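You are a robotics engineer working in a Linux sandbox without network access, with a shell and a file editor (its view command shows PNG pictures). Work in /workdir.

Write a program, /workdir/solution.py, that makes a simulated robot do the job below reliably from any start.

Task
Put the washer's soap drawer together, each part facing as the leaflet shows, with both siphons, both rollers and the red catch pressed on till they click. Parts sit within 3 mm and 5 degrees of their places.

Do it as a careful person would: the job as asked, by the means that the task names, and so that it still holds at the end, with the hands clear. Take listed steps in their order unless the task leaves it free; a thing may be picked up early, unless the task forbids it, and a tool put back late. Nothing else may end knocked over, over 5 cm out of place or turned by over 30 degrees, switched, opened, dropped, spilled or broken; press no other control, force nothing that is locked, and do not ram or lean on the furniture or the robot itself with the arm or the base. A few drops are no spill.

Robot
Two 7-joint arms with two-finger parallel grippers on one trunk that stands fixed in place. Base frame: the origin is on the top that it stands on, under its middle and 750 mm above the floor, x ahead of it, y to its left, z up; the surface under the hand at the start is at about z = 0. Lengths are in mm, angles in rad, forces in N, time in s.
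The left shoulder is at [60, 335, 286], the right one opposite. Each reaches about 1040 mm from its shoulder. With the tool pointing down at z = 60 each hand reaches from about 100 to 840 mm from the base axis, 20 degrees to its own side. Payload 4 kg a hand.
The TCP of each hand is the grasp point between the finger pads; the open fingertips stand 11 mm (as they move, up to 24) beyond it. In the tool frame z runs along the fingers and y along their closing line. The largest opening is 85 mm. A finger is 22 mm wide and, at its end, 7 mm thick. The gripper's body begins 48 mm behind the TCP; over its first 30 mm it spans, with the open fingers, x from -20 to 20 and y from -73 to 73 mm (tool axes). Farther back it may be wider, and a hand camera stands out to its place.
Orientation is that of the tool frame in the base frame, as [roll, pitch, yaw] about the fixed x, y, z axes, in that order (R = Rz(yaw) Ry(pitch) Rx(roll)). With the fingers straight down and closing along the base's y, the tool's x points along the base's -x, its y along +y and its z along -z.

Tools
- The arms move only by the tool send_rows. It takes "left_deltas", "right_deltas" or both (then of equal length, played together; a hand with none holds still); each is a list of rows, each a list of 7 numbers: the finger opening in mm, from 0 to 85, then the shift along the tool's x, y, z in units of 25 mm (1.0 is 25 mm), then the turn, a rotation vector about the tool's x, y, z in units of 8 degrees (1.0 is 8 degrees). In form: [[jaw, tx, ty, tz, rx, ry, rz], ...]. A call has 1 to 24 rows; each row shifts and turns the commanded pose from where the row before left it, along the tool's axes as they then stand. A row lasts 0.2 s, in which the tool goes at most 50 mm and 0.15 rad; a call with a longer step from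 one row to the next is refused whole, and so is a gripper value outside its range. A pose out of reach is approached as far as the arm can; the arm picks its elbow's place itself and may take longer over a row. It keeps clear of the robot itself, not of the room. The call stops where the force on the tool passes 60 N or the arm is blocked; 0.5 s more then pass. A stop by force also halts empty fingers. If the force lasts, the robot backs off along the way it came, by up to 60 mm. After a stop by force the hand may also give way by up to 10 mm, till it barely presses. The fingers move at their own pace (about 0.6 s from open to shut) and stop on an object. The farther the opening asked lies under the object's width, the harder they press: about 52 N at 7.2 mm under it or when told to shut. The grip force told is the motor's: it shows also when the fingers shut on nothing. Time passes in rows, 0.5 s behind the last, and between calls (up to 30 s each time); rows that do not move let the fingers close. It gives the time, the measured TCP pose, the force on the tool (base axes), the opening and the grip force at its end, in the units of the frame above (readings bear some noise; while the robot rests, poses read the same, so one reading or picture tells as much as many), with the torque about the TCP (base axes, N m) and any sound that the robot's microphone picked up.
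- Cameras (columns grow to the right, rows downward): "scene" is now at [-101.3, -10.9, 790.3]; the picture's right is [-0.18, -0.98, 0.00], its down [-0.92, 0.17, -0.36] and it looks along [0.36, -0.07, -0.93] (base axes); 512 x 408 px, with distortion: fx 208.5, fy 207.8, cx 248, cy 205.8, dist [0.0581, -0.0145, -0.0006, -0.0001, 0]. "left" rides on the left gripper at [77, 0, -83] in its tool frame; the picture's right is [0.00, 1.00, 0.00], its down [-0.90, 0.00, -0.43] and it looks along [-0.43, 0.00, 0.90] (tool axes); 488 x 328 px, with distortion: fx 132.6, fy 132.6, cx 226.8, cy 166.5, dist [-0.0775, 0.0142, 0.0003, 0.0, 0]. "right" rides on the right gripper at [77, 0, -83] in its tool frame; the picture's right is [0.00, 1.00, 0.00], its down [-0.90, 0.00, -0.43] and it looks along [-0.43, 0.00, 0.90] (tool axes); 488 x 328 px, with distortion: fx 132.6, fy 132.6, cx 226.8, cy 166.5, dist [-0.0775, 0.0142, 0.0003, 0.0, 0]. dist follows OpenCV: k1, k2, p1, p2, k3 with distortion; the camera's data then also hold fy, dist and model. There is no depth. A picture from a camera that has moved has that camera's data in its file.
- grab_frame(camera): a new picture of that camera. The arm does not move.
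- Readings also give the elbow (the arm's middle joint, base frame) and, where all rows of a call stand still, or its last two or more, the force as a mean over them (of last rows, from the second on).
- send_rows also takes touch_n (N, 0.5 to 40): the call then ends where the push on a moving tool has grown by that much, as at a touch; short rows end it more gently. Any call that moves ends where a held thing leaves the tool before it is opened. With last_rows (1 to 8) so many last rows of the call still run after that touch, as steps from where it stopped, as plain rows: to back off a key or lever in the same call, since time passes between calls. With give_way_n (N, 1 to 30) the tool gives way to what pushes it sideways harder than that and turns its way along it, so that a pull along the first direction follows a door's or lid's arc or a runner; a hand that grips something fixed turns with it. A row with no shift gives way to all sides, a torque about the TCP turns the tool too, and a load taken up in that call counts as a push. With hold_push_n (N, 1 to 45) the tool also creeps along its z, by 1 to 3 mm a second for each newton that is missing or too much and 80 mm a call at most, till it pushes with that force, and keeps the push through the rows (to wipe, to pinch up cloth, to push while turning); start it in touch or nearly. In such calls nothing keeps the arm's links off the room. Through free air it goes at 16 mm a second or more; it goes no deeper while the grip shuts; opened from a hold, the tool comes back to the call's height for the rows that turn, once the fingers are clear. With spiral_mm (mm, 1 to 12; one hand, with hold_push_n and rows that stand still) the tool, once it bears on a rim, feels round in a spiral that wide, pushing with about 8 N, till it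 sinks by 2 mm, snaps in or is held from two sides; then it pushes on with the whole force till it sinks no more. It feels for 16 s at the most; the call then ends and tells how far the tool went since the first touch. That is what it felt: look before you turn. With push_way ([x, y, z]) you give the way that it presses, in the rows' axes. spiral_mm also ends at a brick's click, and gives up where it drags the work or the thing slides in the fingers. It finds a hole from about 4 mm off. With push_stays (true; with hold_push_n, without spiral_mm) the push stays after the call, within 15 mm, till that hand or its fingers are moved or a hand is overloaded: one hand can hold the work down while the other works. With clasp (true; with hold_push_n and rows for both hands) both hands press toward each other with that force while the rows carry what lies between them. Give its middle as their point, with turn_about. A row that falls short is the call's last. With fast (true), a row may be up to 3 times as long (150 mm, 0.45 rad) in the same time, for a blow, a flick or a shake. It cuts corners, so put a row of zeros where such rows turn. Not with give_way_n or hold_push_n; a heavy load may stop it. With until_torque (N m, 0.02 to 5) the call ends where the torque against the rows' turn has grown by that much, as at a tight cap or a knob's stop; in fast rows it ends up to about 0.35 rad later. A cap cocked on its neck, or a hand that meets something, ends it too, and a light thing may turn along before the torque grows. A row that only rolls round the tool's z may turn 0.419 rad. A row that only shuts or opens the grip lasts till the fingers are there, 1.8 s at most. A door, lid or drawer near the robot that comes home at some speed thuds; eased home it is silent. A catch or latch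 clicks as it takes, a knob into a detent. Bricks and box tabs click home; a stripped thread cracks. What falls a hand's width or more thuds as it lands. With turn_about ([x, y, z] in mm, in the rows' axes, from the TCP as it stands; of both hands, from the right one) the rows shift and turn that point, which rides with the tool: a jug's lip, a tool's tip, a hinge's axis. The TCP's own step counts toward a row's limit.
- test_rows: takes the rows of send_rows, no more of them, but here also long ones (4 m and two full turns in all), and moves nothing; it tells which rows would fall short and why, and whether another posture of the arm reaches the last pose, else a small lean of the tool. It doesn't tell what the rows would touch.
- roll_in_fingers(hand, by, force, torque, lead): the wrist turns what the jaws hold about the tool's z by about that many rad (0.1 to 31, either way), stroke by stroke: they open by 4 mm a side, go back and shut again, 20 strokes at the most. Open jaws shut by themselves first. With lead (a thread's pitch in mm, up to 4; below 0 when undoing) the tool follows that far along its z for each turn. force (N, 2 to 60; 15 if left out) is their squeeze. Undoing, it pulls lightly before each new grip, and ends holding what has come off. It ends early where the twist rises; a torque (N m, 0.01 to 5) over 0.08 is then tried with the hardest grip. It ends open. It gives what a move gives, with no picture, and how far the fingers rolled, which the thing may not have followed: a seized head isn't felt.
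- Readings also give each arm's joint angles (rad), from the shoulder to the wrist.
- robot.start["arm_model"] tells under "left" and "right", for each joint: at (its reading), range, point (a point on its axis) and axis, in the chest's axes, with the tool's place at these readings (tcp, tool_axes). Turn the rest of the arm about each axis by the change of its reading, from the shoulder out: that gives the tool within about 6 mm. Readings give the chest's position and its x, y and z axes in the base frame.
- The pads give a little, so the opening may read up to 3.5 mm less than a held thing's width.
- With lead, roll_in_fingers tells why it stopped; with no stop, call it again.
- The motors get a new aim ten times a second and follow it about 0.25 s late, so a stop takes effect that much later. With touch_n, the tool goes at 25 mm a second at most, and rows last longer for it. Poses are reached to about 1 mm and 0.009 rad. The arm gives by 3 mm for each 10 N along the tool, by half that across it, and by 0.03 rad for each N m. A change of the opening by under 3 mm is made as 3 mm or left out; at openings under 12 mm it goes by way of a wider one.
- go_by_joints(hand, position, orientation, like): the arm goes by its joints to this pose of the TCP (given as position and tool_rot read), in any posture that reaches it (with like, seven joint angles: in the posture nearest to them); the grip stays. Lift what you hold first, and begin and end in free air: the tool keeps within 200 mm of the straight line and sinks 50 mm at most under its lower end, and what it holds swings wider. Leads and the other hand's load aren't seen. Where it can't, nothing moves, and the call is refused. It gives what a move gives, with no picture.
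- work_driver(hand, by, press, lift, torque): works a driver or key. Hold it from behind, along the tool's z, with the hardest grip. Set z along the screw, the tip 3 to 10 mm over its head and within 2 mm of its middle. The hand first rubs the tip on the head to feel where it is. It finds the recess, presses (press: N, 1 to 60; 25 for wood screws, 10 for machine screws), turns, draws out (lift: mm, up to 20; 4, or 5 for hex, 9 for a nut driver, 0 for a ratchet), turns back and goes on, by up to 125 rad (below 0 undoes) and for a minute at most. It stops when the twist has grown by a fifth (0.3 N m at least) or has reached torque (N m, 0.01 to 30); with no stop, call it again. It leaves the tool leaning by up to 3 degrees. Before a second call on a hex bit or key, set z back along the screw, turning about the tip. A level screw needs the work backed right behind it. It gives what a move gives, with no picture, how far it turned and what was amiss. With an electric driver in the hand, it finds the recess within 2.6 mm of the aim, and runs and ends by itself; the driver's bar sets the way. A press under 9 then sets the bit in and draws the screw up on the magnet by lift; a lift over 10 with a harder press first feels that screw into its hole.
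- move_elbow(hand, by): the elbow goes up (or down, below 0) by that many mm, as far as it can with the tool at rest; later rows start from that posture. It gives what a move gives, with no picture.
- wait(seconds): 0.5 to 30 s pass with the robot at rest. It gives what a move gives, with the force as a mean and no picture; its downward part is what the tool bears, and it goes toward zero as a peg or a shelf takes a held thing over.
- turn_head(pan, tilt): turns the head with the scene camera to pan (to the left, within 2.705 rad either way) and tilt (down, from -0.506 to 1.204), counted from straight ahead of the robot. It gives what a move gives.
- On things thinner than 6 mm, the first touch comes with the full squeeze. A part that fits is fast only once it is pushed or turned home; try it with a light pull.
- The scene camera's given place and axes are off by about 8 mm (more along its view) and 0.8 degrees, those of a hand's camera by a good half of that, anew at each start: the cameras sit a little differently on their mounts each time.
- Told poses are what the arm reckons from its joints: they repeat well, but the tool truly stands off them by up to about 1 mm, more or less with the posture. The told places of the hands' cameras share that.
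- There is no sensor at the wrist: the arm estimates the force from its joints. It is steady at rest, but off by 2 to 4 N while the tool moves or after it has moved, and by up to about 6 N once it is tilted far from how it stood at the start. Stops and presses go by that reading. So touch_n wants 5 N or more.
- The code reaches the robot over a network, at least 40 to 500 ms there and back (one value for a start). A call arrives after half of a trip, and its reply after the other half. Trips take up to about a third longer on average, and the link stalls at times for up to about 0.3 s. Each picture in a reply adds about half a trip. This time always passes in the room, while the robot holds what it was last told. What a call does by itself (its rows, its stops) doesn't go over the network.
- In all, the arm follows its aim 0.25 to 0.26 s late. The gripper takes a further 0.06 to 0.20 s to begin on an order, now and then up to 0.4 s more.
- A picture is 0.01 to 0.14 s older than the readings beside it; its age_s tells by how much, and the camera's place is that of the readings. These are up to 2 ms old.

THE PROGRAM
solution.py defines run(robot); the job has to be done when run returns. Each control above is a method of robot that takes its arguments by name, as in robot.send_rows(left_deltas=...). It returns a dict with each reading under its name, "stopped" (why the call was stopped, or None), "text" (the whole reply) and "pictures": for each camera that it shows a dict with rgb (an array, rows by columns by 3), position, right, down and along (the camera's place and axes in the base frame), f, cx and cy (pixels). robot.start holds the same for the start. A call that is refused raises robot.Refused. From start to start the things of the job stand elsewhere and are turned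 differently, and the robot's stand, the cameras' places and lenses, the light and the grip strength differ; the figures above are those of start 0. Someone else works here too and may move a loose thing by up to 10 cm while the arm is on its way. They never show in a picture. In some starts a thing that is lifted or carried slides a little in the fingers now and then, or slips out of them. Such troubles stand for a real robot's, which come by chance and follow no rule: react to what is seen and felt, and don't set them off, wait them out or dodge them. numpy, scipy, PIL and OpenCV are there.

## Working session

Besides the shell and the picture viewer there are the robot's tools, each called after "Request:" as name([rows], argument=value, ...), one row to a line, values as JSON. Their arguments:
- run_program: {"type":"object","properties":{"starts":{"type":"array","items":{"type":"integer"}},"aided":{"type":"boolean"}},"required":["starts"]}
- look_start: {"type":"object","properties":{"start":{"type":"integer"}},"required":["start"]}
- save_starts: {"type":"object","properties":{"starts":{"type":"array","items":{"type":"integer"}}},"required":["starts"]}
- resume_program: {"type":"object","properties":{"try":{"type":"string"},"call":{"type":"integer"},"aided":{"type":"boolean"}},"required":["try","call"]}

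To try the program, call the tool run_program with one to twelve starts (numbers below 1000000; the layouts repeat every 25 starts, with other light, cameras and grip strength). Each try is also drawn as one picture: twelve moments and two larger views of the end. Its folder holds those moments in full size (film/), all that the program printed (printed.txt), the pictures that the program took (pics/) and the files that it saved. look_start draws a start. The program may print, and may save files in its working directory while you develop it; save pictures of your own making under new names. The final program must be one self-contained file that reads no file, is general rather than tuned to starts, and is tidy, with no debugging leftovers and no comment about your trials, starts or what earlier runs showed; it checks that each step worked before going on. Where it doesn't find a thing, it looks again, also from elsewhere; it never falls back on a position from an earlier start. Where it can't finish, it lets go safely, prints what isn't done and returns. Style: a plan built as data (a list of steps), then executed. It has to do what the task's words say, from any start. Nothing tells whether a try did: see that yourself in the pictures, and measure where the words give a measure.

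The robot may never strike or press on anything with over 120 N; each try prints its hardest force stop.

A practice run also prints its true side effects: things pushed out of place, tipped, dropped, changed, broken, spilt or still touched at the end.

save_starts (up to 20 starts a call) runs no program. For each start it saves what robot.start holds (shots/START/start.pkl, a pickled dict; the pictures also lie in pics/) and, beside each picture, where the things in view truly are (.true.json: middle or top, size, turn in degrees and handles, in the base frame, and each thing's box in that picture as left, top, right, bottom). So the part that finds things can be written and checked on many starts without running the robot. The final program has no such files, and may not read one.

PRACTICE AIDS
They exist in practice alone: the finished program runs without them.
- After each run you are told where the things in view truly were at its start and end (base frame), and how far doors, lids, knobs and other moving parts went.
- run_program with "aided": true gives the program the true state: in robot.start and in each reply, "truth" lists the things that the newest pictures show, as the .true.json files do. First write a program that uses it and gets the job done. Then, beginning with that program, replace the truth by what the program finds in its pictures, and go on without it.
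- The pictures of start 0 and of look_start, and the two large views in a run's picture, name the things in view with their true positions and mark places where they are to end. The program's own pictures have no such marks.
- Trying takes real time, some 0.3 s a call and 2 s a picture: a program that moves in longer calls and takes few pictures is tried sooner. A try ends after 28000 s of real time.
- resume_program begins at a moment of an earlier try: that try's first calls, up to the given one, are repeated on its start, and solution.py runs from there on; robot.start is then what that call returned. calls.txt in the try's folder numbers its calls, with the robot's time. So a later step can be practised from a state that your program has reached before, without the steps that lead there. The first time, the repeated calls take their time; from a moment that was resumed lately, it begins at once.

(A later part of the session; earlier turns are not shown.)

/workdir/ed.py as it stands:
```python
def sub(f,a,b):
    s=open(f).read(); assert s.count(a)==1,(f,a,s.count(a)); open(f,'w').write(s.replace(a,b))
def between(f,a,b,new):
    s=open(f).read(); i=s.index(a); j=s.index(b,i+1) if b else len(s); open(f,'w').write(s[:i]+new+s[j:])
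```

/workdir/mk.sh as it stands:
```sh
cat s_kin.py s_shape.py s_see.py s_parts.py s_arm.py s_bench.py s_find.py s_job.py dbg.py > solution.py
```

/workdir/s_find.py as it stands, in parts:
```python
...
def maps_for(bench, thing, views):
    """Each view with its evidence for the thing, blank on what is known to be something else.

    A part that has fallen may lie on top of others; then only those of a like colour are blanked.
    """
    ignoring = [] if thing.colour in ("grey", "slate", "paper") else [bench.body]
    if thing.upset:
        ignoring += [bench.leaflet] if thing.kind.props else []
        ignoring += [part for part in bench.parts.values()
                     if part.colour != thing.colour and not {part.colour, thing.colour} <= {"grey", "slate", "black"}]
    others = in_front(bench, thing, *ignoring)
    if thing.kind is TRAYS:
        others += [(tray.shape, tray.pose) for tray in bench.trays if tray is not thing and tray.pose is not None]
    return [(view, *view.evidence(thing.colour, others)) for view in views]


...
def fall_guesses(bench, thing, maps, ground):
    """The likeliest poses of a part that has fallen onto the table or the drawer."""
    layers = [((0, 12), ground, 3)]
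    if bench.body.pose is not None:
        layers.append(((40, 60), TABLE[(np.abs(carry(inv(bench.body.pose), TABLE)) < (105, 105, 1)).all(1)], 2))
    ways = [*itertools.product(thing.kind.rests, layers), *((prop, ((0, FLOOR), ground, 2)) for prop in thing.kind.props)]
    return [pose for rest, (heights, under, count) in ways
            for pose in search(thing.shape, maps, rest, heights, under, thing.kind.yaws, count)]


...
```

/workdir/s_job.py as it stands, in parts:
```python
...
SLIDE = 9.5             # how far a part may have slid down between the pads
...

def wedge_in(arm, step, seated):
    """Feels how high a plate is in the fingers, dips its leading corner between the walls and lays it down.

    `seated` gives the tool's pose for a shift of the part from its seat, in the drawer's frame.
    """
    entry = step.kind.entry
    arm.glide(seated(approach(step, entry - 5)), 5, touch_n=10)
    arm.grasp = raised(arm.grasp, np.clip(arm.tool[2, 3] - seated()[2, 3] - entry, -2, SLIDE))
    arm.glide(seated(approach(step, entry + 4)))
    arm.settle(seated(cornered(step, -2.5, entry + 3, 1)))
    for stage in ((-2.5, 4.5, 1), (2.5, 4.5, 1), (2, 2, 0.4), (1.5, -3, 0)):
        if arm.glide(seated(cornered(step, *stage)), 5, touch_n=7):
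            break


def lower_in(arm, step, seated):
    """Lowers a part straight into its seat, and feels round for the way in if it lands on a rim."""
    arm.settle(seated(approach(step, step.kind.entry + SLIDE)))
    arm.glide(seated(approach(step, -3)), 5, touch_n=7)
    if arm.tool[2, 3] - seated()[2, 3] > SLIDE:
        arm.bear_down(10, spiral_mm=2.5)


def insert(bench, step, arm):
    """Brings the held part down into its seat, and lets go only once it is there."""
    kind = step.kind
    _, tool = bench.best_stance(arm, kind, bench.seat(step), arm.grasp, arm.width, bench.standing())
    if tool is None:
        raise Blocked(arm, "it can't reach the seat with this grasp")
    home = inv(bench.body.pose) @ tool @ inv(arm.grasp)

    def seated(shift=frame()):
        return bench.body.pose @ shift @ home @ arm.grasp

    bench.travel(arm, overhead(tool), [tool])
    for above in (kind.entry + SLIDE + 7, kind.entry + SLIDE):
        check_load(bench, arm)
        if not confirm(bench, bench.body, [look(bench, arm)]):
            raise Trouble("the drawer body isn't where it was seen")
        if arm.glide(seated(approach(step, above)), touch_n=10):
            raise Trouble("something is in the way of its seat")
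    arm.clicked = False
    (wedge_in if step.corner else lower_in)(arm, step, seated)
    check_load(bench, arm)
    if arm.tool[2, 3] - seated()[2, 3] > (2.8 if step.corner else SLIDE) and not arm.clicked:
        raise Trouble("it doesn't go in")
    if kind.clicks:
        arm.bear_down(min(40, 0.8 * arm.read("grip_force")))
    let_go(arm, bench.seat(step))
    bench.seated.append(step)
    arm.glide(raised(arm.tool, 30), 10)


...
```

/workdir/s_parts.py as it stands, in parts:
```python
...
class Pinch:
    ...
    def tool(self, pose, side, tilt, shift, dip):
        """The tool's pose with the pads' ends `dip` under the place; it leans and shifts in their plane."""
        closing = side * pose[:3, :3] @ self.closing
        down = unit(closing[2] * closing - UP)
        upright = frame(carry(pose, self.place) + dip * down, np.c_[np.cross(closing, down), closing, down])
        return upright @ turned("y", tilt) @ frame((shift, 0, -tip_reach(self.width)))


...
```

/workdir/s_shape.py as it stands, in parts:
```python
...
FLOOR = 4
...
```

```bash
cd /workdir && python - <<'E'
from ed import *
sub('s_job.py','''def wedge_in(arm, step, seated):''','''def on_rim(arm, step, seated):
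    """Whether the tool has stopped too high for the part to be in, even if that has slid down between the pads."""
    return arm.tool[2, 3] - seated()[2, 3] > (2.8 if step.corner else max(SLIDE, step.kind.entry / 2))


def wedge_in(arm, step, seated):''')
sub('s_job.py','''    if arm.tool[2, 3] - seated()[2, 3] > SLIDE:
''','''    if on_rim(arm, step, seated):
''')
sub('s_job.py','''    if arm.tool[2, 3] - seated()[2, 3] > (2.8 if step.corner else SLIDE) and not arm.clicked:''','''    if on_rim(arm, step, seated) and not arm.clicked:''')
sub('s_find.py','''    ways = [*itertools.product(thing.kind.rests, layers), *((prop, ((0, FLOOR), ground, 2)) for prop in thing.kind.props)]
''','''    ways = [*itertools.product(thing.kind.rests, layers), *itertools.product(thing.kind.props, [((0, 4), ground, 2)])]
''')
sub('s_find.py','''    A part that has fallen may lie on top of others; then only those of a like colour are blanked.
''','''    A part that has fallen may lie on top of others, so only those of a like colour are blanked; it may also lean on
    the leaflet.
''')
E
awk 'length>120{print FILENAME": "FNR}' s_*.py; sh mk.sh; python -c "import solution"; rm -f log.txt; cat sm.py; cat l1.py | head -30
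```

```text
"""sm.py RUN... : per insert one token line; plus all oddities"""
import sys,re,glob
for pat in sys.argv[1:]:
  for d in sorted(glob.glob(f'runs/{pat}*')):
    try: L=open(d+'/log.txt').read().split('\n')
    except FileNotFoundError: continue
    ins=[];odd=[];last=None
    for l in L:
        if '>> insert' in l: ins.append(''.join(w[0] for w in l.split('insert ')[1].split()[:2])+':')
        if 'spiral' in l and ins:
            m=re.search(r'touch: \[(.*?)\]',l); ins[-1]+='S('+(m.group(1).replace(' ','') if m else '')+')'
        if '>> press' in l: ins[-1]+='P'
        if 'heard' in l and ins: ins[-1]+='*' if 'snap' in l else '!'
        if ('PRINT' in l and 'sim ' not in l and 'PRINT done' not in l and 'TRUTH OK' not in l) or '~~' in l or ' NO ' in l or ('<<<<' in l and ' c0]' not in l) or 'REFUSED' in l or ('stopped' in l and 'TOUCH' not in l and 'sank' not in l) or ('heard' in l and 'snap' not in l):
            k=re.sub(r'[-\d. ]+',' ',l)
            if k not in [o[0] for o in odd]: odd.append([k,l,1])
            else: [o for o in odd if o[0]==k][0][2]+=1
    print(d[5:],' '.join(ins))
    for k,l,n in odd[:12]: print('    ',re.sub(r'\s+',' ',l)[:215],f'x{n}' if n>1 else '')
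from ov import *
from dev import *
import sys,os
class R: pass
def stats(s):
    r=R(); r.start=start(s); b=Bench(r); T=truths(s); others=[]
    sh={'soap drawer body':BODY,'leaflet':LEAFLET,'tray':TRAY,'panel':PANEL}
    for t in T:
        for k,v in sh.items():
            if k in t['name']: others.append((v,tp(t)))
    pts=np.concatenate([carry(p,s_.points) for s_,p in others]); hull=cv2.convexHull(pts[pts[:,2]<10,:2].astype(np.float32))
    g=TABLE[::7]; g=g[[cv2.pointPolygonTest(hull,(x,y),True)>-25 and x<480 for x,y,_ in g]]
    out=[]
    for arm in b.arms:
        v=look(b,arm,r.start['pictures'].get(arm.name)); ok=v.shows(g,others)
        for s_,p in others: ok&=s_.gap(carry(inv(p),g))>15
        if ok.sum()<20: out.append([0]*7); continue
        t=v.sample(cv2.GaussianBlur(v.tones,None,2),v.project(g[ok])[:,None])[:,0]
        keep=t[:,0]>np.median(t[:,0])-.12; t=t[keep]
        lo,md,hi=np.percentile(t,(8,50,92),axis=0)
        noise=np.median(np.abs(v.rgb-cv2.medianBlur(v.rgb,3)))+np.mean(np.minimum(np.abs(v.rgb-cv2.medianBlur(v.rgb,3)),4))
        out.append([*(hi-lo),md[1],md[2],noise,(v.rgb.max(2)>240).mean()])
    return np.array(out)
if __name__=='__main__':
    res=pickle.load(open('l1.pkl','rb')) if os.path.exists('l1.pkl') else {}
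    for s in sorted(int(d) for d in os.listdir('shots')):
        if s not in res:
            try: res[s]=stats(s)
            except Exception as e: print(s,repr(e))
    pickle.dump(res,open('l1.pkl','wb'))
```

Request:
run_program(starts=[513,252,208,230,214,201,292,237,244,249,266,284], aided=true)

```text
start 513: the program ran to its end; ended at 661 s after 314 calls; force stops 0; side effects: none; picture: runs/038_start513/film.png
truly, at the start (base frame, mm): soap drawer body middle [326.0, -138.0, 30.0], turned -11.0 degrees; softener cover middle [109.0, 150.0, 21.0], turned 27.0 degrees; bleach cover middle [207.0, 62.0, 22.0], turned -44.0 degrees; wide gate middle [277.0, 130.0, 42.0], turned -44.0 degrees; narrow gate middle [212.0, 195.0, 42.0], turned -44.0 degrees; drawer front panel middle [662.0, -386.0, 41.0], turned 48.0 degrees; softener siphon middle [144.0, -3.0, 24.0], turned -44.0 degrees; bleach siphon middle [80.0, 60.0, 24.0], turned -44.0 degrees; glide roller middle [554.0, -421.0, 11.0], turned -86.0 degrees; glide roller middle [591.0, -329.0, 11.0], turned -42.0 degrees; release catch middle [643.0, -272.0, 19.0], turned -42.0 degrees; soap drawer leaflet middle [555.0, 60.0, 133.0], turned -45.0 degrees; soap drawer trim tray middle [635.0, -362.0, 6.0], turned -42.0 degrees
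truly, at the end (base frame, mm): soap drawer body middle [329.0, -141.0, 30.0], turned -10.0 degrees; softener cover middle [343.0, -93.0, 62.0], turned -10.0 degrees; bleach cover middle [326.0, -200.0, 62.0], turned -10.0 degrees; wide gate middle [279.0, -106.0, 42.0], turned 170.0 degrees; narrow gate middle [385.0, -175.0, 42.0], turned -10.0 degrees; drawer front panel middle [305.0, -276.0, 38.0], turned -10.0 degrees; glide roller middle [417.0, -31.0, 53.0], turned 168.0 degrees; glide roller middle [282.0, -8.0, 53.0], turned 49.0 degrees; release catch middle [347.0, -32.0, 61.0], turned -10.0 degrees; soap drawer leaflet middle [555.0, 60.0, 133.0], turned -45.0 degrees; blind slat middle [-50.0, 869.0, 335.0], turned to -5.0 degrees (shut -5.0, open 75.0); blind slat middle [-50.0, 869.0, 356.0], turned to -5.0 degrees (shut -5.0, open 75.0); blind slat middle [-50.0, 869.0, 315.0], turned to -5.0 degrees (shut -5.0, open 75.0); soap drawer insert tray middle [175.0, 93.0, 10.0], turned -44.0 degrees; blind slat middle [-50.0, 869.0, 294.0], turned to -5.0 degrees (shut -5.0, open 75.0); blind slat middle [-50.0, 869.0, 273.0], turned to -5.0 degrees (shut -5.0, open 75.0)
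truly, parts that move: spray bottle trigger turns from 0 (shut) to 20 (open) degrees: -0 at the start, -0 to -0 on the way, -0 at the end; blind slat turns from -5 (shut) to 75 (open) degrees: -5 at the start, -5 to -5 on the way, -5 at the end; blind slat turns from -5 (shut) to 75 (open) degrees: -5 at the start, -5 to -5 on the way, -5 at the end; blind slat turns from -5 (shut) to 75 (open) degrees: -5 at the start, -5 to -5 on the way, -5 at the end; blind slat turns from -5 (shut) to 75 (open) degrees: -5 at the start, -5 to -5 on the way, -5 at the end; blind slat turns from -5 (shut) to 75 (open) degrees: -5 at the start, -5 to -5 on the way, -5 at the end
softener cover: the right arm is blocked: the other one can't make way
wide gate: the right arm is blocked: the other one can't make way
done
TRUTH OK []
sim 659s real 1098s

start 252: the program ran to its end; ended at 795 s after 373 calls; force stops 0; side effects: none; picture: runs/038_start252/film.png
truly, at the start (base frame, mm): soap drawer body middle [294.0, -194.0, 30.0], turned -169.0 degrees; softener cover middle [306.0, 140.0, 22.0], turned 89.0 degrees; bleach cover middle [431.0, 165.0, 18.0], turned -171.0 degrees; wide gate middle [403.0, 57.0, 42.0], turned -82.0 degrees; narrow gate middle [390.0, 148.0, 42.0], turned -82.0 degrees; drawer front panel middle [328.0, -555.0, 41.0], turned -5.0 degrees; softener siphon middle [217.0, 32.0, 24.0], turned -82.0 degrees; bleach siphon middle [204.0, 121.0, 24.0], turned -82.0 degrees; glide roller middle [256.0, -458.0, 11.0], turned -95.0 degrees; glide roller middle [331.0, -464.0, 11.0], turned -95.0 degrees; release catch middle [407.0, -470.0, 19.0], turned -95.0 degrees; soap drawer trim tray middle [331.0, -519.0, 6.0], turned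 -95.0 degrees; soap drawer leaflet middle [585.0, -200.0, 133.0], turned -90.0 degrees; soap drawer insert tray middle [300.0, 90.0, 10.0], turned -82.0 degrees
truly, at the end (base frame, mm): soap drawer body middle [287.0, -203.0, 30.0], turned -167.0 degrees; softener cover middle [291.0, -253.0, 62.0], turned -167.0 degrees; bleach cover middle [268.0, -148.0, 62.0], turned -167.0 degrees; wide gate middle [345.0, -217.0, 42.0], turned 13.0 degrees; narrow gate middle [221.0, -193.0, 42.0], turned 13.0 degrees; drawer front panel middle [257.0, -70.0, 38.0], turned -167.0 degrees; glide roller middle [247.0, -338.0, 53.0], turned -157.0 degrees; release catch middle [311.0, -311.0, 61.0], turned -167.0 degrees; soap drawer leaflet middle [585.0, -200.0, 133.0], turned -90.0 degrees; soap drawer insert tray middle [297.0, 91.0, 10.0], turned -82.0 degrees; soap drawer trim tray middle [331.0, -519.0, 6.0], turned -95.0 degrees; water filter base middle [170.0, -110.0, -196.0], turned -90.0 degrees
truly, parts that move: spray bottle trigger turns from 0 (shut) to 20 (open) degrees: -0 at the start, -0 to -0 on the way, -0 at the end
bleach cover: it doesn't go in
narrow gate: it isn't in the fingers
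done
TRUTH OK []
sim 794s real 1074s

start 208: the program ran to its end; ended at 746 s after 358 calls; force stops 0; side effects: none; picture: runs/038_start208/film.png
truly, at the start (base frame, mm): soap drawer body middle [261.0, -88.0, 30.0], turned -93.0 degrees; softener cover middle [279.0, 370.0, 21.0], turned -136.0 degrees; bleach cover middle [278.0, 155.0, 19.0], turned -12.0 degrees; wide gate middle [375.0, 231.0, 42.0], turned -85.0 degrees; narrow gate middle [368.0, 322.0, 42.0], turned -85.0 degrees; drawer front panel middle [271.0, -371.0, 41.0], turned -9.0 degrees; softener siphon middle [188.0, 217.0, 24.0], turned -85.0 degrees; bleach siphon middle [180.0, 307.0, 24.0], turned -85.0 degrees; glide roller middle [200.0, -307.0, 11.0], turned 9.0 degrees; glide roller middle [280.0, -280.0, 11.0], turned -99.0 degrees; release catch middle [356.0, -292.0, 19.0], turned -99.0 degrees; soap drawer leaflet middle [538.0, -19.0, 133.0], turned -89.0 degrees; soap drawer insert tray middle [274.0, 269.0, 10.0], turned -85.0 degrees; soap drawer trim tray middle [277.0, -336.0, 6.0], turned -99.0 degrees
truly, at the end (base frame, mm): soap drawer body middle [263.0, -94.0, 30.0], turned -94.0 degrees; softener cover middle [313.0, -104.0, 62.0], turned -94.0 degrees; bleach cover middle [204.0, -96.0, 62.0], turned -95.0 degrees; wide gate middle [293.0, -41.0, 42.0], turned -94.0 degrees; narrow gate middle [235.0, -153.0, 42.0], turned 85.0 degrees; drawer front panel middle [127.0, -84.0, 38.0], turned -94.0 degrees; glide roller middle [391.0, -35.0, 53.0], turned 69.0 degrees; release catch middle [373.0, -102.0, 61.0], turned -94.0 degrees; soap drawer leaflet middle [538.0, -19.0, 133.0], turned -89.0 degrees; soap drawer trim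 tray middle [277.0, -336.0, 6.0], turned -99.0 degrees; soap drawer insert tray middle [273.0, 270.0, 10.0], turned -86.0 degrees
truly, parts that move: spray bottle trigger turns from 0 (shut) to 20 (open) degrees: -0 at the start, -0 to -0 on the way, -0 at the end
front panel: the right arm is blocked: there is no clear way
done
TRUTH OK []
sim 744s real 1168s

start 230: the program ran to its end; ended at 672 s after 313 calls; force stops 0; side effects: none; picture: runs/038_start230/film.png
truly, at the start (base frame, mm): soap drawer body middle [305.0, -115.0, 30.0], turned -112.0 degrees; softener cover middle [300.0, 262.0, 22.0], turned 0.0 degrees; bleach cover middle [319.0, 140.0, 22.0], turned -77.0 degrees; wide gate middle [415.0, 161.0, 42.0], turned -77.0 degrees; narrow gate middle [394.0, 250.0, 42.0], turned -77.0 degrees; drawer front panel middle [354.0, -498.0, 41.0], turned 7.0 degrees; softener siphon middle [232.0, 119.0, 24.0], turned -77.0 degrees; bleach siphon middle [211.0, 206.0, 24.0], turned -77.0 degrees; glide roller middle [239.0, -413.0, 11.0], turned -105.0 degrees; glide roller middle [339.0, -408.0, 11.0], turned -83.0 degrees; release catch middle [415.0, -400.0, 19.0], turned -83.0 degrees; soap drawer leaflet middle [583.0, -25.0, 133.0], turned -92.0 degrees; soap drawer insert tray middle [309.0, 184.0, 10.0], turned -77.0 degrees; soap drawer trim tray middle [350.0, -462.0, 6.0], turned -83.0 degrees
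truly, at the end (base frame, mm): soap drawer body middle [306.0, -124.0, 30.0], turned -111.0 degrees; softener cover middle [351.0, -148.0, 62.0], turned -111.0 degrees; bleach cover middle [249.0, -110.0, 62.0], turned -111.0 degrees; wide gate middle [350.0, -83.0, 42.0], turned -111.0 degrees; narrow gate middle [261.0, -173.0, 42.0], turned 69.0 degrees; drawer front panel middle [178.0, -74.0, 38.0], turned -111.0 degrees; glide roller middle [396.0, -232.0, 53.0], turned -126.0 degrees; glide roller middle [445.0, -105.0, 53.0], turned -47.0 degrees; release catch middle [409.0, -164.0, 61.0], turned -111.0 degrees; soap drawer leaflet middle [583.0, -25.0, 133.0], turned -92.0 degrees; soap drawer insert tray middle [309.0, 184.0, 10.0], turned -77.0 degrees; soap drawer trim tray middle [350.0, -463.0, 6.0], turned -84.0 degrees
truly, parts that move: spray bottle trigger turns from 0 (shut) to 20 (open) degrees: -0 at the start, -0 to -0 on the way, -0 at the end
done
TRUTH OK []
sim 671s real 1101s

start 214: the program ran to its end; ended at 741 s after 337 calls; force stops 0; side effects: none; picture: runs/038_start214/film.png
truly, at the start (base frame, mm): soap drawer body middle [259.0, -122.0, 30.0], turned 148.0 degrees; softener cover middle [302.0, 233.0, 21.0], turned -65.0 degrees; bleach cover middle [272.0, 114.0, 21.0], turned -141.0 degrees; wide gate middle [376.0, 162.0, 42.0], turned -94.0 degrees; narrow gate middle [382.0, 254.0, 42.0], turned -94.0 degrees; drawer front panel middle [273.0, -460.0, 41.0], turned 2.0 degrees; softener siphon middle [189.0, 175.0, 24.0], turned -94.0 degrees; bleach siphon middle [194.0, 265.0, 24.0], turned -94.0 degrees; glide roller middle [191.0, -416.0, 11.0], turned -82.0 degrees; glide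 roller middle [265.0, -370.0, 11.0], turned -88.0 degrees; release catch middle [342.0, -367.0, 19.0], turned -88.0 degrees; soap drawer leaflet middle [532.0, -163.0, 133.0], turned -90.0 degrees; soap drawer insert tray middle [281.0, 215.0, 10.0], turned -94.0 degrees; soap drawer trim tray middle [272.0, -424.0, 6.0], turned -88.0 degrees
truly, at the end (base frame, mm): soap drawer body middle [253.0, -123.0, 30.0], turned 150.0 degrees; softener cover middle [222.0, -163.0, 62.0], turned 151.0 degrees; bleach cover middle [276.0, -69.0, 62.0], turned 150.0 degrees; wide gate middle [287.0, -173.0, 42.0], turned 150.0 degrees; narrow gate middle [211.0, -71.0, 42.0], turned -30.0 degrees; drawer front panel middle [320.0, -4.0, 38.0], turned 150.0 degrees; glide roller middle [251.0, -264.0, 53.0], turned -76.0 degrees; glide roller middle [133.0, -197.0, 53.0], turned -106.0 degrees; release catch middle [198.0, -219.0, 61.0], turned 150.0 degrees; soap drawer leaflet middle [532.0, -163.0, 133.0], turned -90.0 degrees; soap drawer insert tray middle [281.0, 215.0, 10.0], turned -94.0 degrees; soap drawer trim tray middle [272.0, -424.0, 6.0], turned -88.0 degrees
truly, parts that move: spray bottle trigger turns from 0 (shut) to 20 (open) degrees: -0 at the start, -0 to -0 on the way, -0 at the end
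done
TRUTH OK []
sim 738s real 1173s

start 201: the program ran to its end; ended at 671 s after 321 calls; force stops 0; side effects: none; picture: runs/038_start201/film.png
truly, at the start (base frame, mm): soap drawer body middle [308.0, -125.0, 30.0], turned 164.0 degrees; softener cover middle [307.0, 275.0, 22.0], turned 171.0 degrees; bleach cover middle [234.0, 170.0, 21.0], turned 80.0 degrees; wide gate middle [417.0, 190.0, 42.0], turned -100.0 degrees; narrow gate middle [433.0, 280.0, 42.0], turned -100.0 degrees; drawer front panel middle [335.0, -446.0, 41.0], turned 5.0 degrees; softener siphon middle [232.0, 225.0, 24.0], turned -100.0 degrees; bleach siphon middle [248.0, 314.0, 24.0], turned -100.0 degrees; glide roller middle [265.0, -403.0, 11.0], turned 27.0 degrees; glide roller middle [322.0, -356.0, 11.0], turned -85.0 degrees; release catch middle [399.0, -349.0, 19.0], turned -85.0 degrees; soap drawer leaflet middle [589.0, -58.0, 133.0], turned -90.0 degrees; soap drawer insert tray middle [328.0, 253.0, 10.0], turned -100.0 degrees; soap drawer trim tray middle [332.0, -410.0, 6.0], turned -85.0 degrees
truly, at the end (base frame, mm): soap drawer body middle [304.0, -122.0, 30.0], turned 166.0 degrees; softener cover middle [285.0, -169.0, 62.0], turned 166.0 degrees; bleach cover middle [311.0, -64.0, 62.0], turned 166.0 degrees; wide gate middle [349.0, -160.0, 42.0], turned 166.0 degrees; narrow gate middle [250.0, -83.0, 42.0], turned 165.0 degrees; drawer front panel middle [338.0, 11.0, 38.0], turned 166.0 degrees; glide roller middle [207.0, -224.0, 53.0], turned 24.0 degrees; glide roller middle [339.0, -258.0, 53.0], turned -6.0 degrees; release catch middle [276.0, -229.0, 61.0], turned 166.0 degrees; soap drawer leaflet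 middle [589.0, -58.0, 133.0], turned -90.0 degrees; soap drawer insert tray middle [328.0, 253.0, 10.0], turned -100.0 degrees; soap drawer trim tray middle [331.0, -410.0, 6.0], turned -85.0 degrees; water filter base middle [170.0, -10.0, -196.0], turned -90.0 degrees
truly, parts that move: spray bottle trigger turns from 0 (shut) to 20 (open) degrees: -0 at the start, -0 to -0 on the way, -0 at the end
done
TRUTH OK []
sim 669s real 1038s

start 292: the program ran to its end; ended at 895 s after 367 calls; force stops 0; side effects: none; picture: runs/038_start292/film.png
truly, at the start (base frame, mm): soap drawer body middle [310.0, -152.0, 30.0], turned 177.0 degrees; softener cover middle [297.0, 249.0, 19.0], turned 101.0 degrees; bleach cover middle [301.0, 175.0, 20.0], turned -68.0 degrees; wide gate middle [420.0, 138.0, 42.0], turned -78.0 degrees; narrow gate middle [401.0, 228.0, 42.0], turned -78.0 degrees; drawer front panel middle [308.0, -464.0, 41.0], turned -8.0 degrees; softener siphon middle [235.0, 101.0, 24.0], turned -78.0 degrees; bleach siphon middle [217.0, 189.0, 24.0], turned -78.0 degrees; glide roller middle [254.0, -366.0, 11.0], turned -60.0 degrees; glide roller middle [315.0, -373.0, 11.0], turned -98.0 degrees; release catch middle [392.0, -384.0, 19.0], turned -98.0 degrees; soap drawer leaflet middle [580.0, -68.0, 133.0], turned -90.0 degrees; soap drawer trim tray middle [313.0, -428.0, 6.0], turned -98.0 degrees; soap drawer insert tray middle [314.0, 164.0, 10.0], turned -78.0 degrees
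truly, at the end (base frame, mm): soap drawer body middle [306.0, -159.0, 30.0], turned 177.0 degrees; softener cover middle [297.0, -208.0, 62.0], turned 177.0 degrees; bleach cover middle [302.0, -101.0, 62.0], turned 177.0 degrees; wide gate middle [359.0, -189.0, 42.0], turned -3.0 degrees; narrow gate middle [247.0, -132.0, 42.0], turned 177.0 degrees; drawer front panel middle [314.0, -23.0, 38.0], turned 177.0 degrees; bleach siphon middle [303.0, -101.0, 28.0], turned -1.0 degrees; glide roller middle [367.0, -286.0, 53.0], turned -45.0 degrees; glide roller middle [232.0, -278.0, 53.0], turned -82.0 degrees; release catch middle [300.0, -270.0, 61.0], turned 177.0 degrees; soap drawer leaflet middle [580.0, -68.0, 133.0], turned -90.0 degrees; soap drawer trim tray middle [312.0, -429.0, 6.0], turned -98.0 degrees; soap drawer insert tray middle [313.0, 164.0, 10.0], turned -78.0 degrees
truly, parts that move: spray bottle trigger turns from 0 (shut) to 20 (open) degrees: -0 at the start, -0 to -0 on the way, -0 at the end
bleach cover: something is in the way of its seat
done
TRUTH OK []
sim 893s real 1350s

start 237: the program ran to its end; ended at 663 s after 321 calls; force stops 0; side effects: none; picture: runs/038_start237/film.png
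truly, at the start (base frame, mm): soap drawer body middle [264.0, -81.0, 30.0], turned -106.0 degrees; softener cover middle [281.0, 346.0, 22.0], turned -103.0 degrees; bleach cover middle [260.0, 222.0, 22.0], turned -135.0 degrees; wide gate middle [355.0, 233.0, 42.0], turned -103.0 degrees; narrow gate middle [376.0, 323.0, 42.0], turned -103.0 degrees; drawer front panel middle [267.0, -419.0, 41.0], turned 2.0 degrees; softener siphon middle [172.0, 279.0, 24.0], turned -103.0 degrees; bleach siphon middle [193.0, 366.0, 24.0], turned -103.0 degrees; glide roller middle [184.0, -331.0, 11.0], turned -88.0 degrees; glide roller middle [259.0, -328.0, 11.0], turned -88.0 degrees; release catch middle [336.0, -326.0, 19.0], turned -88.0 degrees; soap drawer leaflet middle [536.0, -61.0, 133.0], turned -90.0 degrees; soap drawer insert tray middle [270.0, 302.0, 10.0], turned -103.0 degrees; soap drawer trim tray middle [266.0, -383.0, 6.0], turned -88.0 degrees
truly, at the end (base frame, mm): soap drawer body middle [267.0, -85.0, 30.0], turned -107.0 degrees; softener cover middle [313.0, -106.0, 62.0], turned -107.0 degrees; bleach cover middle [209.0, -75.0, 62.0], turned -107.0 degrees; wide gate middle [308.0, -40.0, 42.0], turned 73.0 degrees; narrow gate middle [226.0, -137.0, 42.0], turned 73.0 degrees; drawer front panel middle [136.0, -45.0, 38.0], turned -107.0 degrees; glide roller middle [404.0, -55.0, 53.0], turned 50.0 degrees; glide roller middle [365.0, -185.0, 53.0], turned -142.0 degrees; release catch middle [373.0, -117.0, 61.0], turned -106.0 degrees; soap drawer leaflet middle [536.0, -61.0, 133.0], turned -90.0 degrees; soap drawer insert tray middle [270.0, 302.0, 10.0], turned -103.0 degrees; soap drawer trim tray middle [266.0, -383.0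, 6.0], turned -88.0 degrees
truly, parts that move: spray bottle trigger turns from 0 (shut) to 20 (open) degrees: -0 at the start, -0 to -0 on the way, -0 at the end
done
TRUTH OK []
sim 662s real 1055s

start 244: the program ran to its end; ended at 641 s after 313 calls; force stops 0; side effects: none; picture: runs/038_start244/film.png
truly, at the start (base frame, mm): soap drawer body middle [240.0, -82.0, 30.0], turned -126.0 degrees; softener cover middle [286.0, 281.0, 20.0], turned -90.0 degrees; bleach cover middle [257.0, 172.0, 21.0], turned 175.0 degrees; wide gate middle [369.0, 221.0, 42.0], turned -86.0 degrees; narrow gate middle [363.0, 313.0, 42.0], turned -86.0 degrees; drawer front panel middle [270.0, -416.0, 41.0], turned 0.0 degrees; softener siphon middle [181.0, 211.0, 24.0], turned -86.0 degrees; bleach siphon middle [175.0, 301.0, 24.0], turned -86.0 degrees; glide roller middle [238.0, -514.0, 7.0], turned 134.0 degrees; glide roller middle [265.0, -325.0, 11.0], turned -90.0 degrees; release catch middle [342.0, -325.0, 19.0], turned -90.0 degrees; soap drawer leaflet middle [526.0, -20.0, 133.0], turned -87.0 degrees; soap drawer trim tray middle [270.0, -380.0, 6.0], turned -90.0 degrees; soap drawer insert tray middle [268.0, 262.0, 10.0], turned -86.0 degrees; spray bottle trigger middle [400.0, -699.0, 97.0], turned to -0.0 degrees (shut 0.0, open 20.0)
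truly, at the end (base frame, mm): soap drawer body middle [242.0, -83.0, 30.0], turned -126.0 degrees; softener cover middle [278.0, -118.0, 62.0], turned -126.0 degrees; bleach cover middle [191.0, -55.0, 62.0], turned -126.0 degrees; wide gate middle [296.0, -54.0, 42.0], turned 54.0 degrees; narrow gate middle [187.0, -119.0, 42.0], turned 54.0 degrees; drawer front panel middle [131.0, -3.0, 38.0], turned -126.0 degrees; glide roller middle [301.0, -211.0, 53.0], turned 145.0 degrees; glide roller middle [381.0, -101.0, 53.0], turned 13.0 degrees; release catch middle [331.0, -148.0, 61.0], turned -125.0 degrees; soap drawer leaflet middle [526.0, -20.0, 133.0], turned -87.0 degrees; soap drawer insert tray middle [268.0, 262.0, 10.0], turned -86.0 degrees; soap drawer trim tray middle [270.0, -380.0, 6.0], turned -90.0 degrees
truly, parts that move: spray bottle trigger turns from 0 (shut) to 20 (open) degrees: -0 at the start, -0 to -0 on the way, -0 at the end
done
TRUTH OK []
sim 639s real 1022s

start 249: the program ran to its end; ended at 801 s after 353 calls; force stops 0; side effects: none; picture: runs/038_start249/film.png
truly, at the start (base frame, mm): soap drawer body middle [275.0, -139.0, 30.0], turned -109.0 degrees; softener cover middle [278.0, 254.0, 22.0], turned 22.0 degrees; bleach cover middle [314.0, 139.0, 21.0], turned 82.0 degrees; wide gate middle [416.0, 129.0, 42.0], turned -81.0 degrees; narrow gate middle [402.0, 220.0, 42.0], turned -81.0 degrees; drawer front panel middle [324.0, -443.0, 41.0], turned 8.0 degrees; softener siphon middle [230.0, 102.0, 24.0], turned -81.0 degrees; bleach siphon middle [216.0, 191.0, 24.0], turned -81.0 degrees; glide roller middle [237.0, -400.0, 11.0], turned -6.0 degrees; glide roller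 middle [307.0, -354.0, 11.0], turned -82.0 degrees; release catch middle [383.0, -343.0, 19.0], turned -82.0 degrees; soap drawer leaflet middle [578.0, -109.0, 133.0], turned -90.0 degrees; soap drawer trim tray middle [319.0, -407.0, 6.0], turned -82.0 degrees; soap drawer insert tray middle [312.0, 160.0, 10.0], turned -81.0 degrees
truly, at the end (base frame, mm): soap drawer body middle [286.0, -147.0, 30.0], turned -109.0 degrees; softener cover middle [332.0, -170.0, 62.0], turned -109.0 degrees; bleach cover middle [228.0, -134.0, 62.0], turned -109.0 degrees; wide gate middle [328.0, -105.0, 42.0], turned 71.0 degrees; narrow gate middle [244.0, -198.0, 42.0], turned 71.0 degrees; drawer front panel middle [156.0, -103.0, 38.0], turned -109.0 degrees; softener siphon middle [331.0, -170.0, 28.0], turned 149.0 degrees; glide roller middle [380.0, -251.0, 53.0], turned 89.0 degrees; glide roller middle [424.0, -123.0, 53.0], turned 145.0 degrees; release catch middle [390.0, -183.0, 61.0], turned -109.0 degrees; soap drawer leaflet middle [578.0, -109.0, 133.0], turned -90.0 degrees; soap drawer trim tray middle [319.0, -408.0, 6.0], turned -82.0 degrees; soap drawer insert tray middle [312.0, 160.0, 10.0], turned -81.0 degrees
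truly, parts that move: spray bottle trigger turns from 0 (shut) to 20 (open) degrees: -0 at the start, -0 to -0 on the way, -0 at the end
narrow gate: it isn't in the fingers
done
TRUTH OK []
sim 799s real 1268s

start 266: the program ran to its end; ended at 674 s after 315 calls; force stops 0; side effects: none; picture: runs/038_start266/film.png
truly, at the start (base frame, mm): soap drawer body middle [280.0, -8.0, 30.0], turned -61.0 degrees; softener cover middle [316.0, 317.0, 22.0], turned -84.0 degrees; bleach cover middle [325.0, 228.0, 22.0], turned -84.0 degrees; wide gate middle [423.0, 236.0, 42.0], turned -84.0 degrees; narrow gate middle [414.0, 327.0, 42.0], turned -84.0 degrees; drawer front panel middle [345.0, -404.0, 41.0], turned 17.0 degrees; softener siphon middle [236.0, 218.0, 24.0], turned -84.0 degrees; bleach siphon middle [227.0, 308.0, 24.0], turned -84.0 degrees; glide roller middle [219.0, -326.0, 11.0], turned 25.0 degrees; glide roller middle [314.0, -318.0, 11.0], turned -73.0 degrees; release catch middle [387.0, -296.0, 19.0], turned -73.0 degrees; soap drawer insert tray middle [321.0, 272.0, 10.0], turned -84.0 degrees; soap drawer leaflet middle [585.0, 0.0, 133.0], turned -90.0 degrees; soap drawer trim tray middle [335.0, -370.0, 6.0], turned -73.0 degrees
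truly, at the end (base frame, mm): soap drawer body middle [286.0, -11.0, 30.0], turned -61.0 degrees; softener cover middle [334.0, 8.0, 62.0], turned -61.0 degrees; bleach cover middle [238.0, -45.0, 62.0], turned -61.0 degrees; wide gate middle [283.0, 49.0, 42.0], turned -61.0 degrees; narrow gate middle [296.0, -76.0, 42.0], turned -61.0 degrees; drawer front panel middle [166.0, -77.0, 38.0], turned -61.0 degrees; glide roller middle [427.0, -10.0, 53.0], turned -138.0 degrees; glide roller middle [361.0, 108.0, 53.0], turned -141.0 degrees; release catch middle [383.0, 43.0, 61.0], turned -61.0 degrees; soap drawer leaflet middle [585.0, 0.0, 133.0], turned -90.0 degrees; soap drawer insert tray middle [321.0, 274.0, 10.0], turned -84.0 degrees; soap drawer trim tray middle [335.0, -369.0, 6.0], turned -73.0 degrees
truly, parts that move: spray bottle trigger turns from 0 (shut) to 20 (open) degrees: -0 at the start, -0 to -0 on the way, -0 at the end
done
TRUTH OK []
sim 672s real 1019s

start 284: the program ran to its end; ended at 685 s after 323 calls; force stops 0; side effects: none; picture: runs/038_start284/film.png
truly, at the start (base frame, mm): soap drawer body middle [347.0, -133.0, 30.0], turned 114.0 degrees; softener cover middle [321.0, 225.0, 22.0], turned 177.0 degrees; bleach cover middle [247.0, 63.0, 21.0], turned -92.0 degrees; wide gate middle [436.0, 96.0, 42.0], turned -95.0 degrees; narrow gate middle [443.0, 188.0, 42.0], turned -95.0 degrees; drawer front panel middle [359.0, -464.0, 41.0], turned 1.0 degrees; softener siphon middle [248.0, 113.0, 24.0], turned -95.0 degrees; bleach siphon middle [256.0, 203.0, 24.0], turned -95.0 degrees; glide roller middle [294.0, -513.0, 11.0], turned 43.0 degrees; glide roller middle [353.0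, -373.0, 11.0], turned -89.0 degrees; release catch middle [430.0, -372.0, 19.0], turned -89.0 degrees; soap drawer trim tray middle [359.0, -428.0, 6.0], turned -89.0 degrees; soap drawer leaflet middle [635.0, -150.0, 133.0], turned -90.0 degrees; soap drawer insert tray middle [342.0, 151.0, 10.0], turned -95.0 degrees
truly, at the end (base frame, mm): soap drawer body middle [355.0, -128.0, 30.0], turned 114.0 degrees; softener cover middle [308.0, -142.0, 62.0], turned 114.0 degrees; bleach cover middle [406.0, -98.0, 62.0], turned 114.0 degrees; wide gate middle [354.0, -189.0, 42.0], turned -66.0 degrees; narrow gate middle [352.0, -62.0, 42.0], turned -66.0 degrees; drawer front panel middle [480.0, -72.0, 38.0], turned 114.0 degrees; glide roller middle [215.0, -116.0, 53.0], turned 157.0 degrees; glide roller middle [271.0, -240.0, 53.0], turned -54.0 degrees; release catch middle [255.0, -173.0, 61.0], turned 114.0 degrees; soap drawer leaflet middle [637.0, -150.0, 133.0], turned -90.0 degrees; soap drawer insert tray middle [342.0, 151.0, 10.0], turned -95.0 degrees; soap drawer trim tray middle [359.0, -428.0, 6.0], turned -89.0 degrees
truly, parts that move: spray bottle trigger turns from 0 (shut) to 20 (open) degrees: -0 at the start, -0 to -0 on the way, -0 at the end
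done
TRUTH OK []
sim 683s real 1136s
```

```bash
cd /workdir && mkdir -p bak10 && cp s_*.py bak10/; python sm.py 038 | cut -c1-200; for r in 252 292; do grep -B14 -A3 "doesn't go in\|in the way of its seat" runs/038_start$r/log.txt | cut -c1-170; echo; done
```

```text
038_start201 ss:* bs:* sc: bc: wg: ng: lr:* rr:* rc:* fp:
     [60 c19] locate tray ok v[7, 8, 9] sup 0.54 col 1.00 lin 0.68 shown 0.61 [324.9 246.1 0. 82. 0. ] err [ 7.3 -1.9 0. 0. 0. 2. ] tilt 0 <<<< 
     [132 c31] confirm tray ok v[4, 6, 8] sup 0.54 col 0.85 lin 0.53 shown 0.84 [325. 246.8 0. 81.4 0. ] err [ 6.6 -1.9 0. 0. 0. 1.4] tilt 0 <<<< 
038_start208 ss:* bs:* sc: bc: wg: ng: lr:* rr:* rc:* fp: fp:
     [540 c240] REFUSED Blocked('the left arm is blocked: it found no way there; nothing moved') 
     [647 c307] ~~MOVED drawer front panel [271.0, -371.0, 41.0] -9.0 0 -> [240.0, 66.0, 37.0] 150.0 0 [0.0, 74.0] 
     [659 c316] PRINT front panel: the right arm is blocked: there is no clear way 
038_start214 ss:S(2.5,0.9,0.0)* bs:* sc: bc: wg: ng: lr:* rr:S(0.1,-0.4,-8.9)* rc:* fp:
     [63 c18] locate tray ok v[7, 8, 9] sup 0.53 col 1.06 lin 0.65 shown 0.61 [278. 211. 0. 86.6 0. ] err [ 4.2 -2.7 -0. -0. -0. 0.6] tilt 0 <<<< 
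     [626 c278] ~~MOVED release catch [342.0, -367.0, 19.0] -88.0 0 -> [345.0, 65.0, 15.0] -30.0 0 [0.0, 30.0] 
038_start230 ss:S(-0.4,-2.2,0.0)* bs:* sc: bc: wg: ng: lr:* rr:* rc:* fp:
038_start237 ss:* bs:* sc: bc: wg: ng: lr:* rr:* rc:* fp:
     [479 c217] REFUSED Blocked('the left arm is blocked: it found no way there; nothing moved') 
038_start244 ss:* bs:* sc: bc: wg: ng: lr:* rr:S(1.4,-1.8,0.0)* rc:* fp:
038_start249 ss:S(1.0,-1.2,0.0)* bs:S(2.2,0.0,0.0)* sc: bc: wg: ng: lr:* rr:* rc:* fp:
     [454 c190] l at [401.4 219.3 107.5] F [ 0.8 1.3 -1.2] w 0.0 g 33.7 ['stopped in row 1 (left hand): the held thing left the tool; the commanded pose is now the measured one'] 
     [455 c191] PRINT narrow gate: it isn't in the fingers 
038_start252 ss:* bs:* sc: bc: bc: wg: ng: lr:* rr:* rc:* fp:
     [47 c18] locate tray ok v[7, 8, 9] sup 0.58 col 1.25 lin 0.74 shown 0.74 [302.5 85. 0. 98.8 0. ] err [ 5.3 1.8 0. -0. 0. 0.8] tilt 0 <<<< 
     [115 c30] confirm tray ok v[4, 6, 8] sup 0.53 col 1.23 lin 0.56 shown 0.89 [303. 85.1 0. 98.8 0. ] err [ 5.3 2.3 0. -0. 0. 0.8] tilt 0 <<<< 
     [115 c30] locate bleach cover NO v[4, 6, 8] sup 0.46 col 0.64 lin 0.29 shown 0.83 [ 424.8 164.6 7.8 -174.5 9.8] err [ 6.2 -0.6 -0.2 4.3 -8.8 -3.5] tilt 19 x2
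     [411 c157] PRINT bleach cover: it doesn't go in 
     [482 c213] l at [389.6 147.2 106.8] F [ 0. 0. -0.7] w 0.0 g 26.0 ['stopped in row 3 (left hand): the held thing left the tool; the commanded pose is now the measured one'] 
     [484 c215] PRINT narrow gate: it isn't in the fingers 
038_start266 ss:S(-0.6,-0.3,-25.0)* bs:* sc: bc: wg: ng: lr:S(-0.4,0.5,-9.0)* rr:S(-0.4,-0.2,-8.8)* rc:* fp:
038_start284 ss:S(-0.1,0.0,-24.4)* bs:S(0.4,-2.7,-25.3)* sc: bc: wg: ng: lr:* rr:S(2.0,1.3,0.1)* rc:S(-3.0,-2.6,-12.7)* fp:
     [45 c17] locate tray ok v[7, 8, 9] sup 0.49 col 1.06 lin 0.66 shown 0.72 [339. 144.6 0. 87.2 0. ] err [ 6.6 -2.4 0. -0. -0. 2.2] tilt 0 <<<< 
     [116 c29] confirm tray ok v[4, 6, 8] sup 0.51 col 1.00 lin 0.51 shown 0.87 [339.9 144.8 0. 86.9 0. ] err [ 6.3 -1.6 0. 0. 0. 1.9] tilt 0 <<<< 
038_start292 ss:S(-1.2,-0.6,-25.0)* bs:S(2.5,-0.1,0.0)* sc: bc: bc: wg: ng: lr:* rr:* rc:* fp:
     [381 c136] r {'touch_n': 10} at [300.1 -96.3 100.4] F [ 1.9 -0.3 1.8] w 0.0 g 35.8 ['stopped in row 1 (right hand): the held thing left the tool; the commanded pose is now the measured one'] 
     [381 c136] PRINT bleach cover: something is in the way of its seat 
     [395 c141] ~~MOVED bleach cover [298.0, -96.0, 75.0] 176.0 5 -> [305.0, -95.0, 66.0] 176.0 9 [52.0, 80.0] x2
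038_start513 ss:S(-0.5,1.2,-25.1)* bs:* sc: bc: wg: ng: lr:* rr:* rc:* fp:
     [265 c87] PRINT softener cover: the right arm is blocked: the other one can't make way 
     [361 c150] PRINT wide gate: the right arm is blocked: the other one can't make way 
[398 c146] inhand bleach cover [-0.8  0.7 -3. ] tilt 2
[398 c146] confirm drawer body ok v[46] sup 0.92 col 1.03 lin 0.81 shown 0.62 [ 290.4 -193.2    0.  -168.5    0. ] err [0.1 1.1 0.  0.  0.  0.5] tilt 0
[402 c147]    l {'touch_n': 10} at [ 268.8 -142.3  107.5] F [-0.3  0.3  2.7] w 12.0 g 33.1 
[402 c148] inhand bleach cover [-1.   1.7 -2.7] tilt 2
[402 c148] confirm drawer body ok v[47] sup 0.89 col 0.97 lin 0.55 shown 0.55 [ 290.6 -193.     0.  -168.6    0. ] err [-0.1  1.   0.   0.   0.   0.4] tilt 0
[403 c149]    l {'touch_n': 10} at [ 268.2 -141.8  100. ] F [0.  0.2 1.5] w 12.0 g 32.9 
[404 c150]    l {'touch_n': 10} at [ 269.3 -142.3   93.9] F [-0.4  0.1  2.7] w 12.0 g 32.8 ["stopped in row 3 (left hand): TOUCH; the commanded pose now lies on the row's
[405 c151]    l  at [ 267.  -141.9   97.5] F [-0.4  0.8  0.6] w 12.0 g 32.5 
[406 c152]    l  at [ 270.6 -140.9  103.5] F [-0.6  0.5  0.2] w 12.0 g 32.5 
[407 c153]    l  at [ 271.2 -141.4  102.8] F [-0.5  0.6  1. ] w 12.0 g 31.9 
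[408 c154]    l  at [ 271.  -141.5  103.1] F [-0.5  0.7  0.9] w 12.0 g 32.6 
[409 c155]    l {'touch_n': 7} at [ 270.4 -141.5   96.7] F [0.4 1.1 1.4] w 12.0 g 33.0 
[410 c156]    l {'touch_n': 7} at [ 266.4 -147.8   97.5] F [1.7 2.5 1.5] w 12.0 g 33.5 
[411 c157]    l {'touch_n': 7} at [ 268.7 -145.9   93.9] F [ 0.6 -0.2  1.3] w 12.0 g 32.7 ["stopped in row 2 (left hand): TOUCH; the commanded pose now lies on the row's 
[411 c157] PRINT bleach cover: it doesn't go in
[412 c158]    l  at [ 266.  -146.   114.7] F [ 0.6  1.1 -0.5] w 12.0 g 32.4 
[413 c159]    l  at [ 266.2 -146.2  185. ] F [0.4 0.6 0.2] w 12.0 g 32.8 
[413 c159] >> insert bleach cover left

[362 c126]    r {'touch_n': 10} at [303.5 166.9  61.7] F [1.1 0.1 0.9] w 20.8 g 0.0 
[362 c127] confirm bleach cover ok v[37, 38, 39] sup 0.90 col 1.50 lin 0.87 shown 0.85 [301.1 176.3  10.1 -68.8  10.4] err [-1.2  0.5  0.1  1.6 10.3  0.2] tilt 10
[364 c128]    r {'touch_n': 8} at [302.  170.8  39.8] F [ 1.8 -0.7  0.2] w 20.8 g 0.1 
[366 c129]    r  at [303.2 170.4  40.8] F [ 1.6 -1.5  0.8] w 12.0 g 44.0 
[367 c130]    r  at [304.2 166.9  59.8] F [ 2.9 -0.4 -0.9] w 12.0 g 43.9 
[369 c131]    r  at [303.8 167.  185.2] F [ 1.1  1.5 -0.8] w 12.0 g 43.8 
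[369 c131] >> insert bleach cover right
[375 c132]    rJ  at [306.5 -96.2 185.2] F [2.  1.8 1. ] w 12.0 g 43.8 
[375 c133] inhand bleach cover [ -1.7  -0.5 -10.8] tilt 6
[375 c133] confirm drawer body ok v[40] sup 0.92 col 1.11 lin 0.87 shown 0.49 [ 308.3 -149.9    0.   176.1    0. ] err [ 1.  -0.1  0.  -0.   0.   0.1] tilt 0
[380 c134]    r {'touch_n': 10} at [298.5 -95.9 107.6] F [ 1.2 -0.5 -2.1] w 12.0 g 43.5 
[380 c135] inhand bleach cover [ -0.5  -0.8 -11.2] tilt 5
[380 c135] confirm drawer body ok v[41] sup 0.95 col 1.47 lin 0.78 shown 0.55 [ 309.4 -150.2    0.   176.3    0. ] err [-0.1  0.1  0.  -0.   0.   0.3] tilt 0
[381 c136]    r {'touch_n': 10} at [300.1 -96.3 100.4] F [ 1.9 -0.3  1.8] w 0.0 g 35.8 ['stopped in row 1 (right hand): the held thing left the tool; the commanded pose i
[381 c136] PRINT bleach cover: something is in the way of its seat
[383 c137]    r  at [300.2 -96.3 100.4] F [ 2.1 -0.2  0.9] w 20.8 g 0.1 
[384 c138]    r  at [300.3 -95.9 120.5] F [ 0.9 -0.9  0.1] w 20.8 g 0.1 
[386 c139]    r  at [299.9 -96.3 185.7] F [ 0.5 -0.3 -0.8] w 20.8 g 0.2 
```

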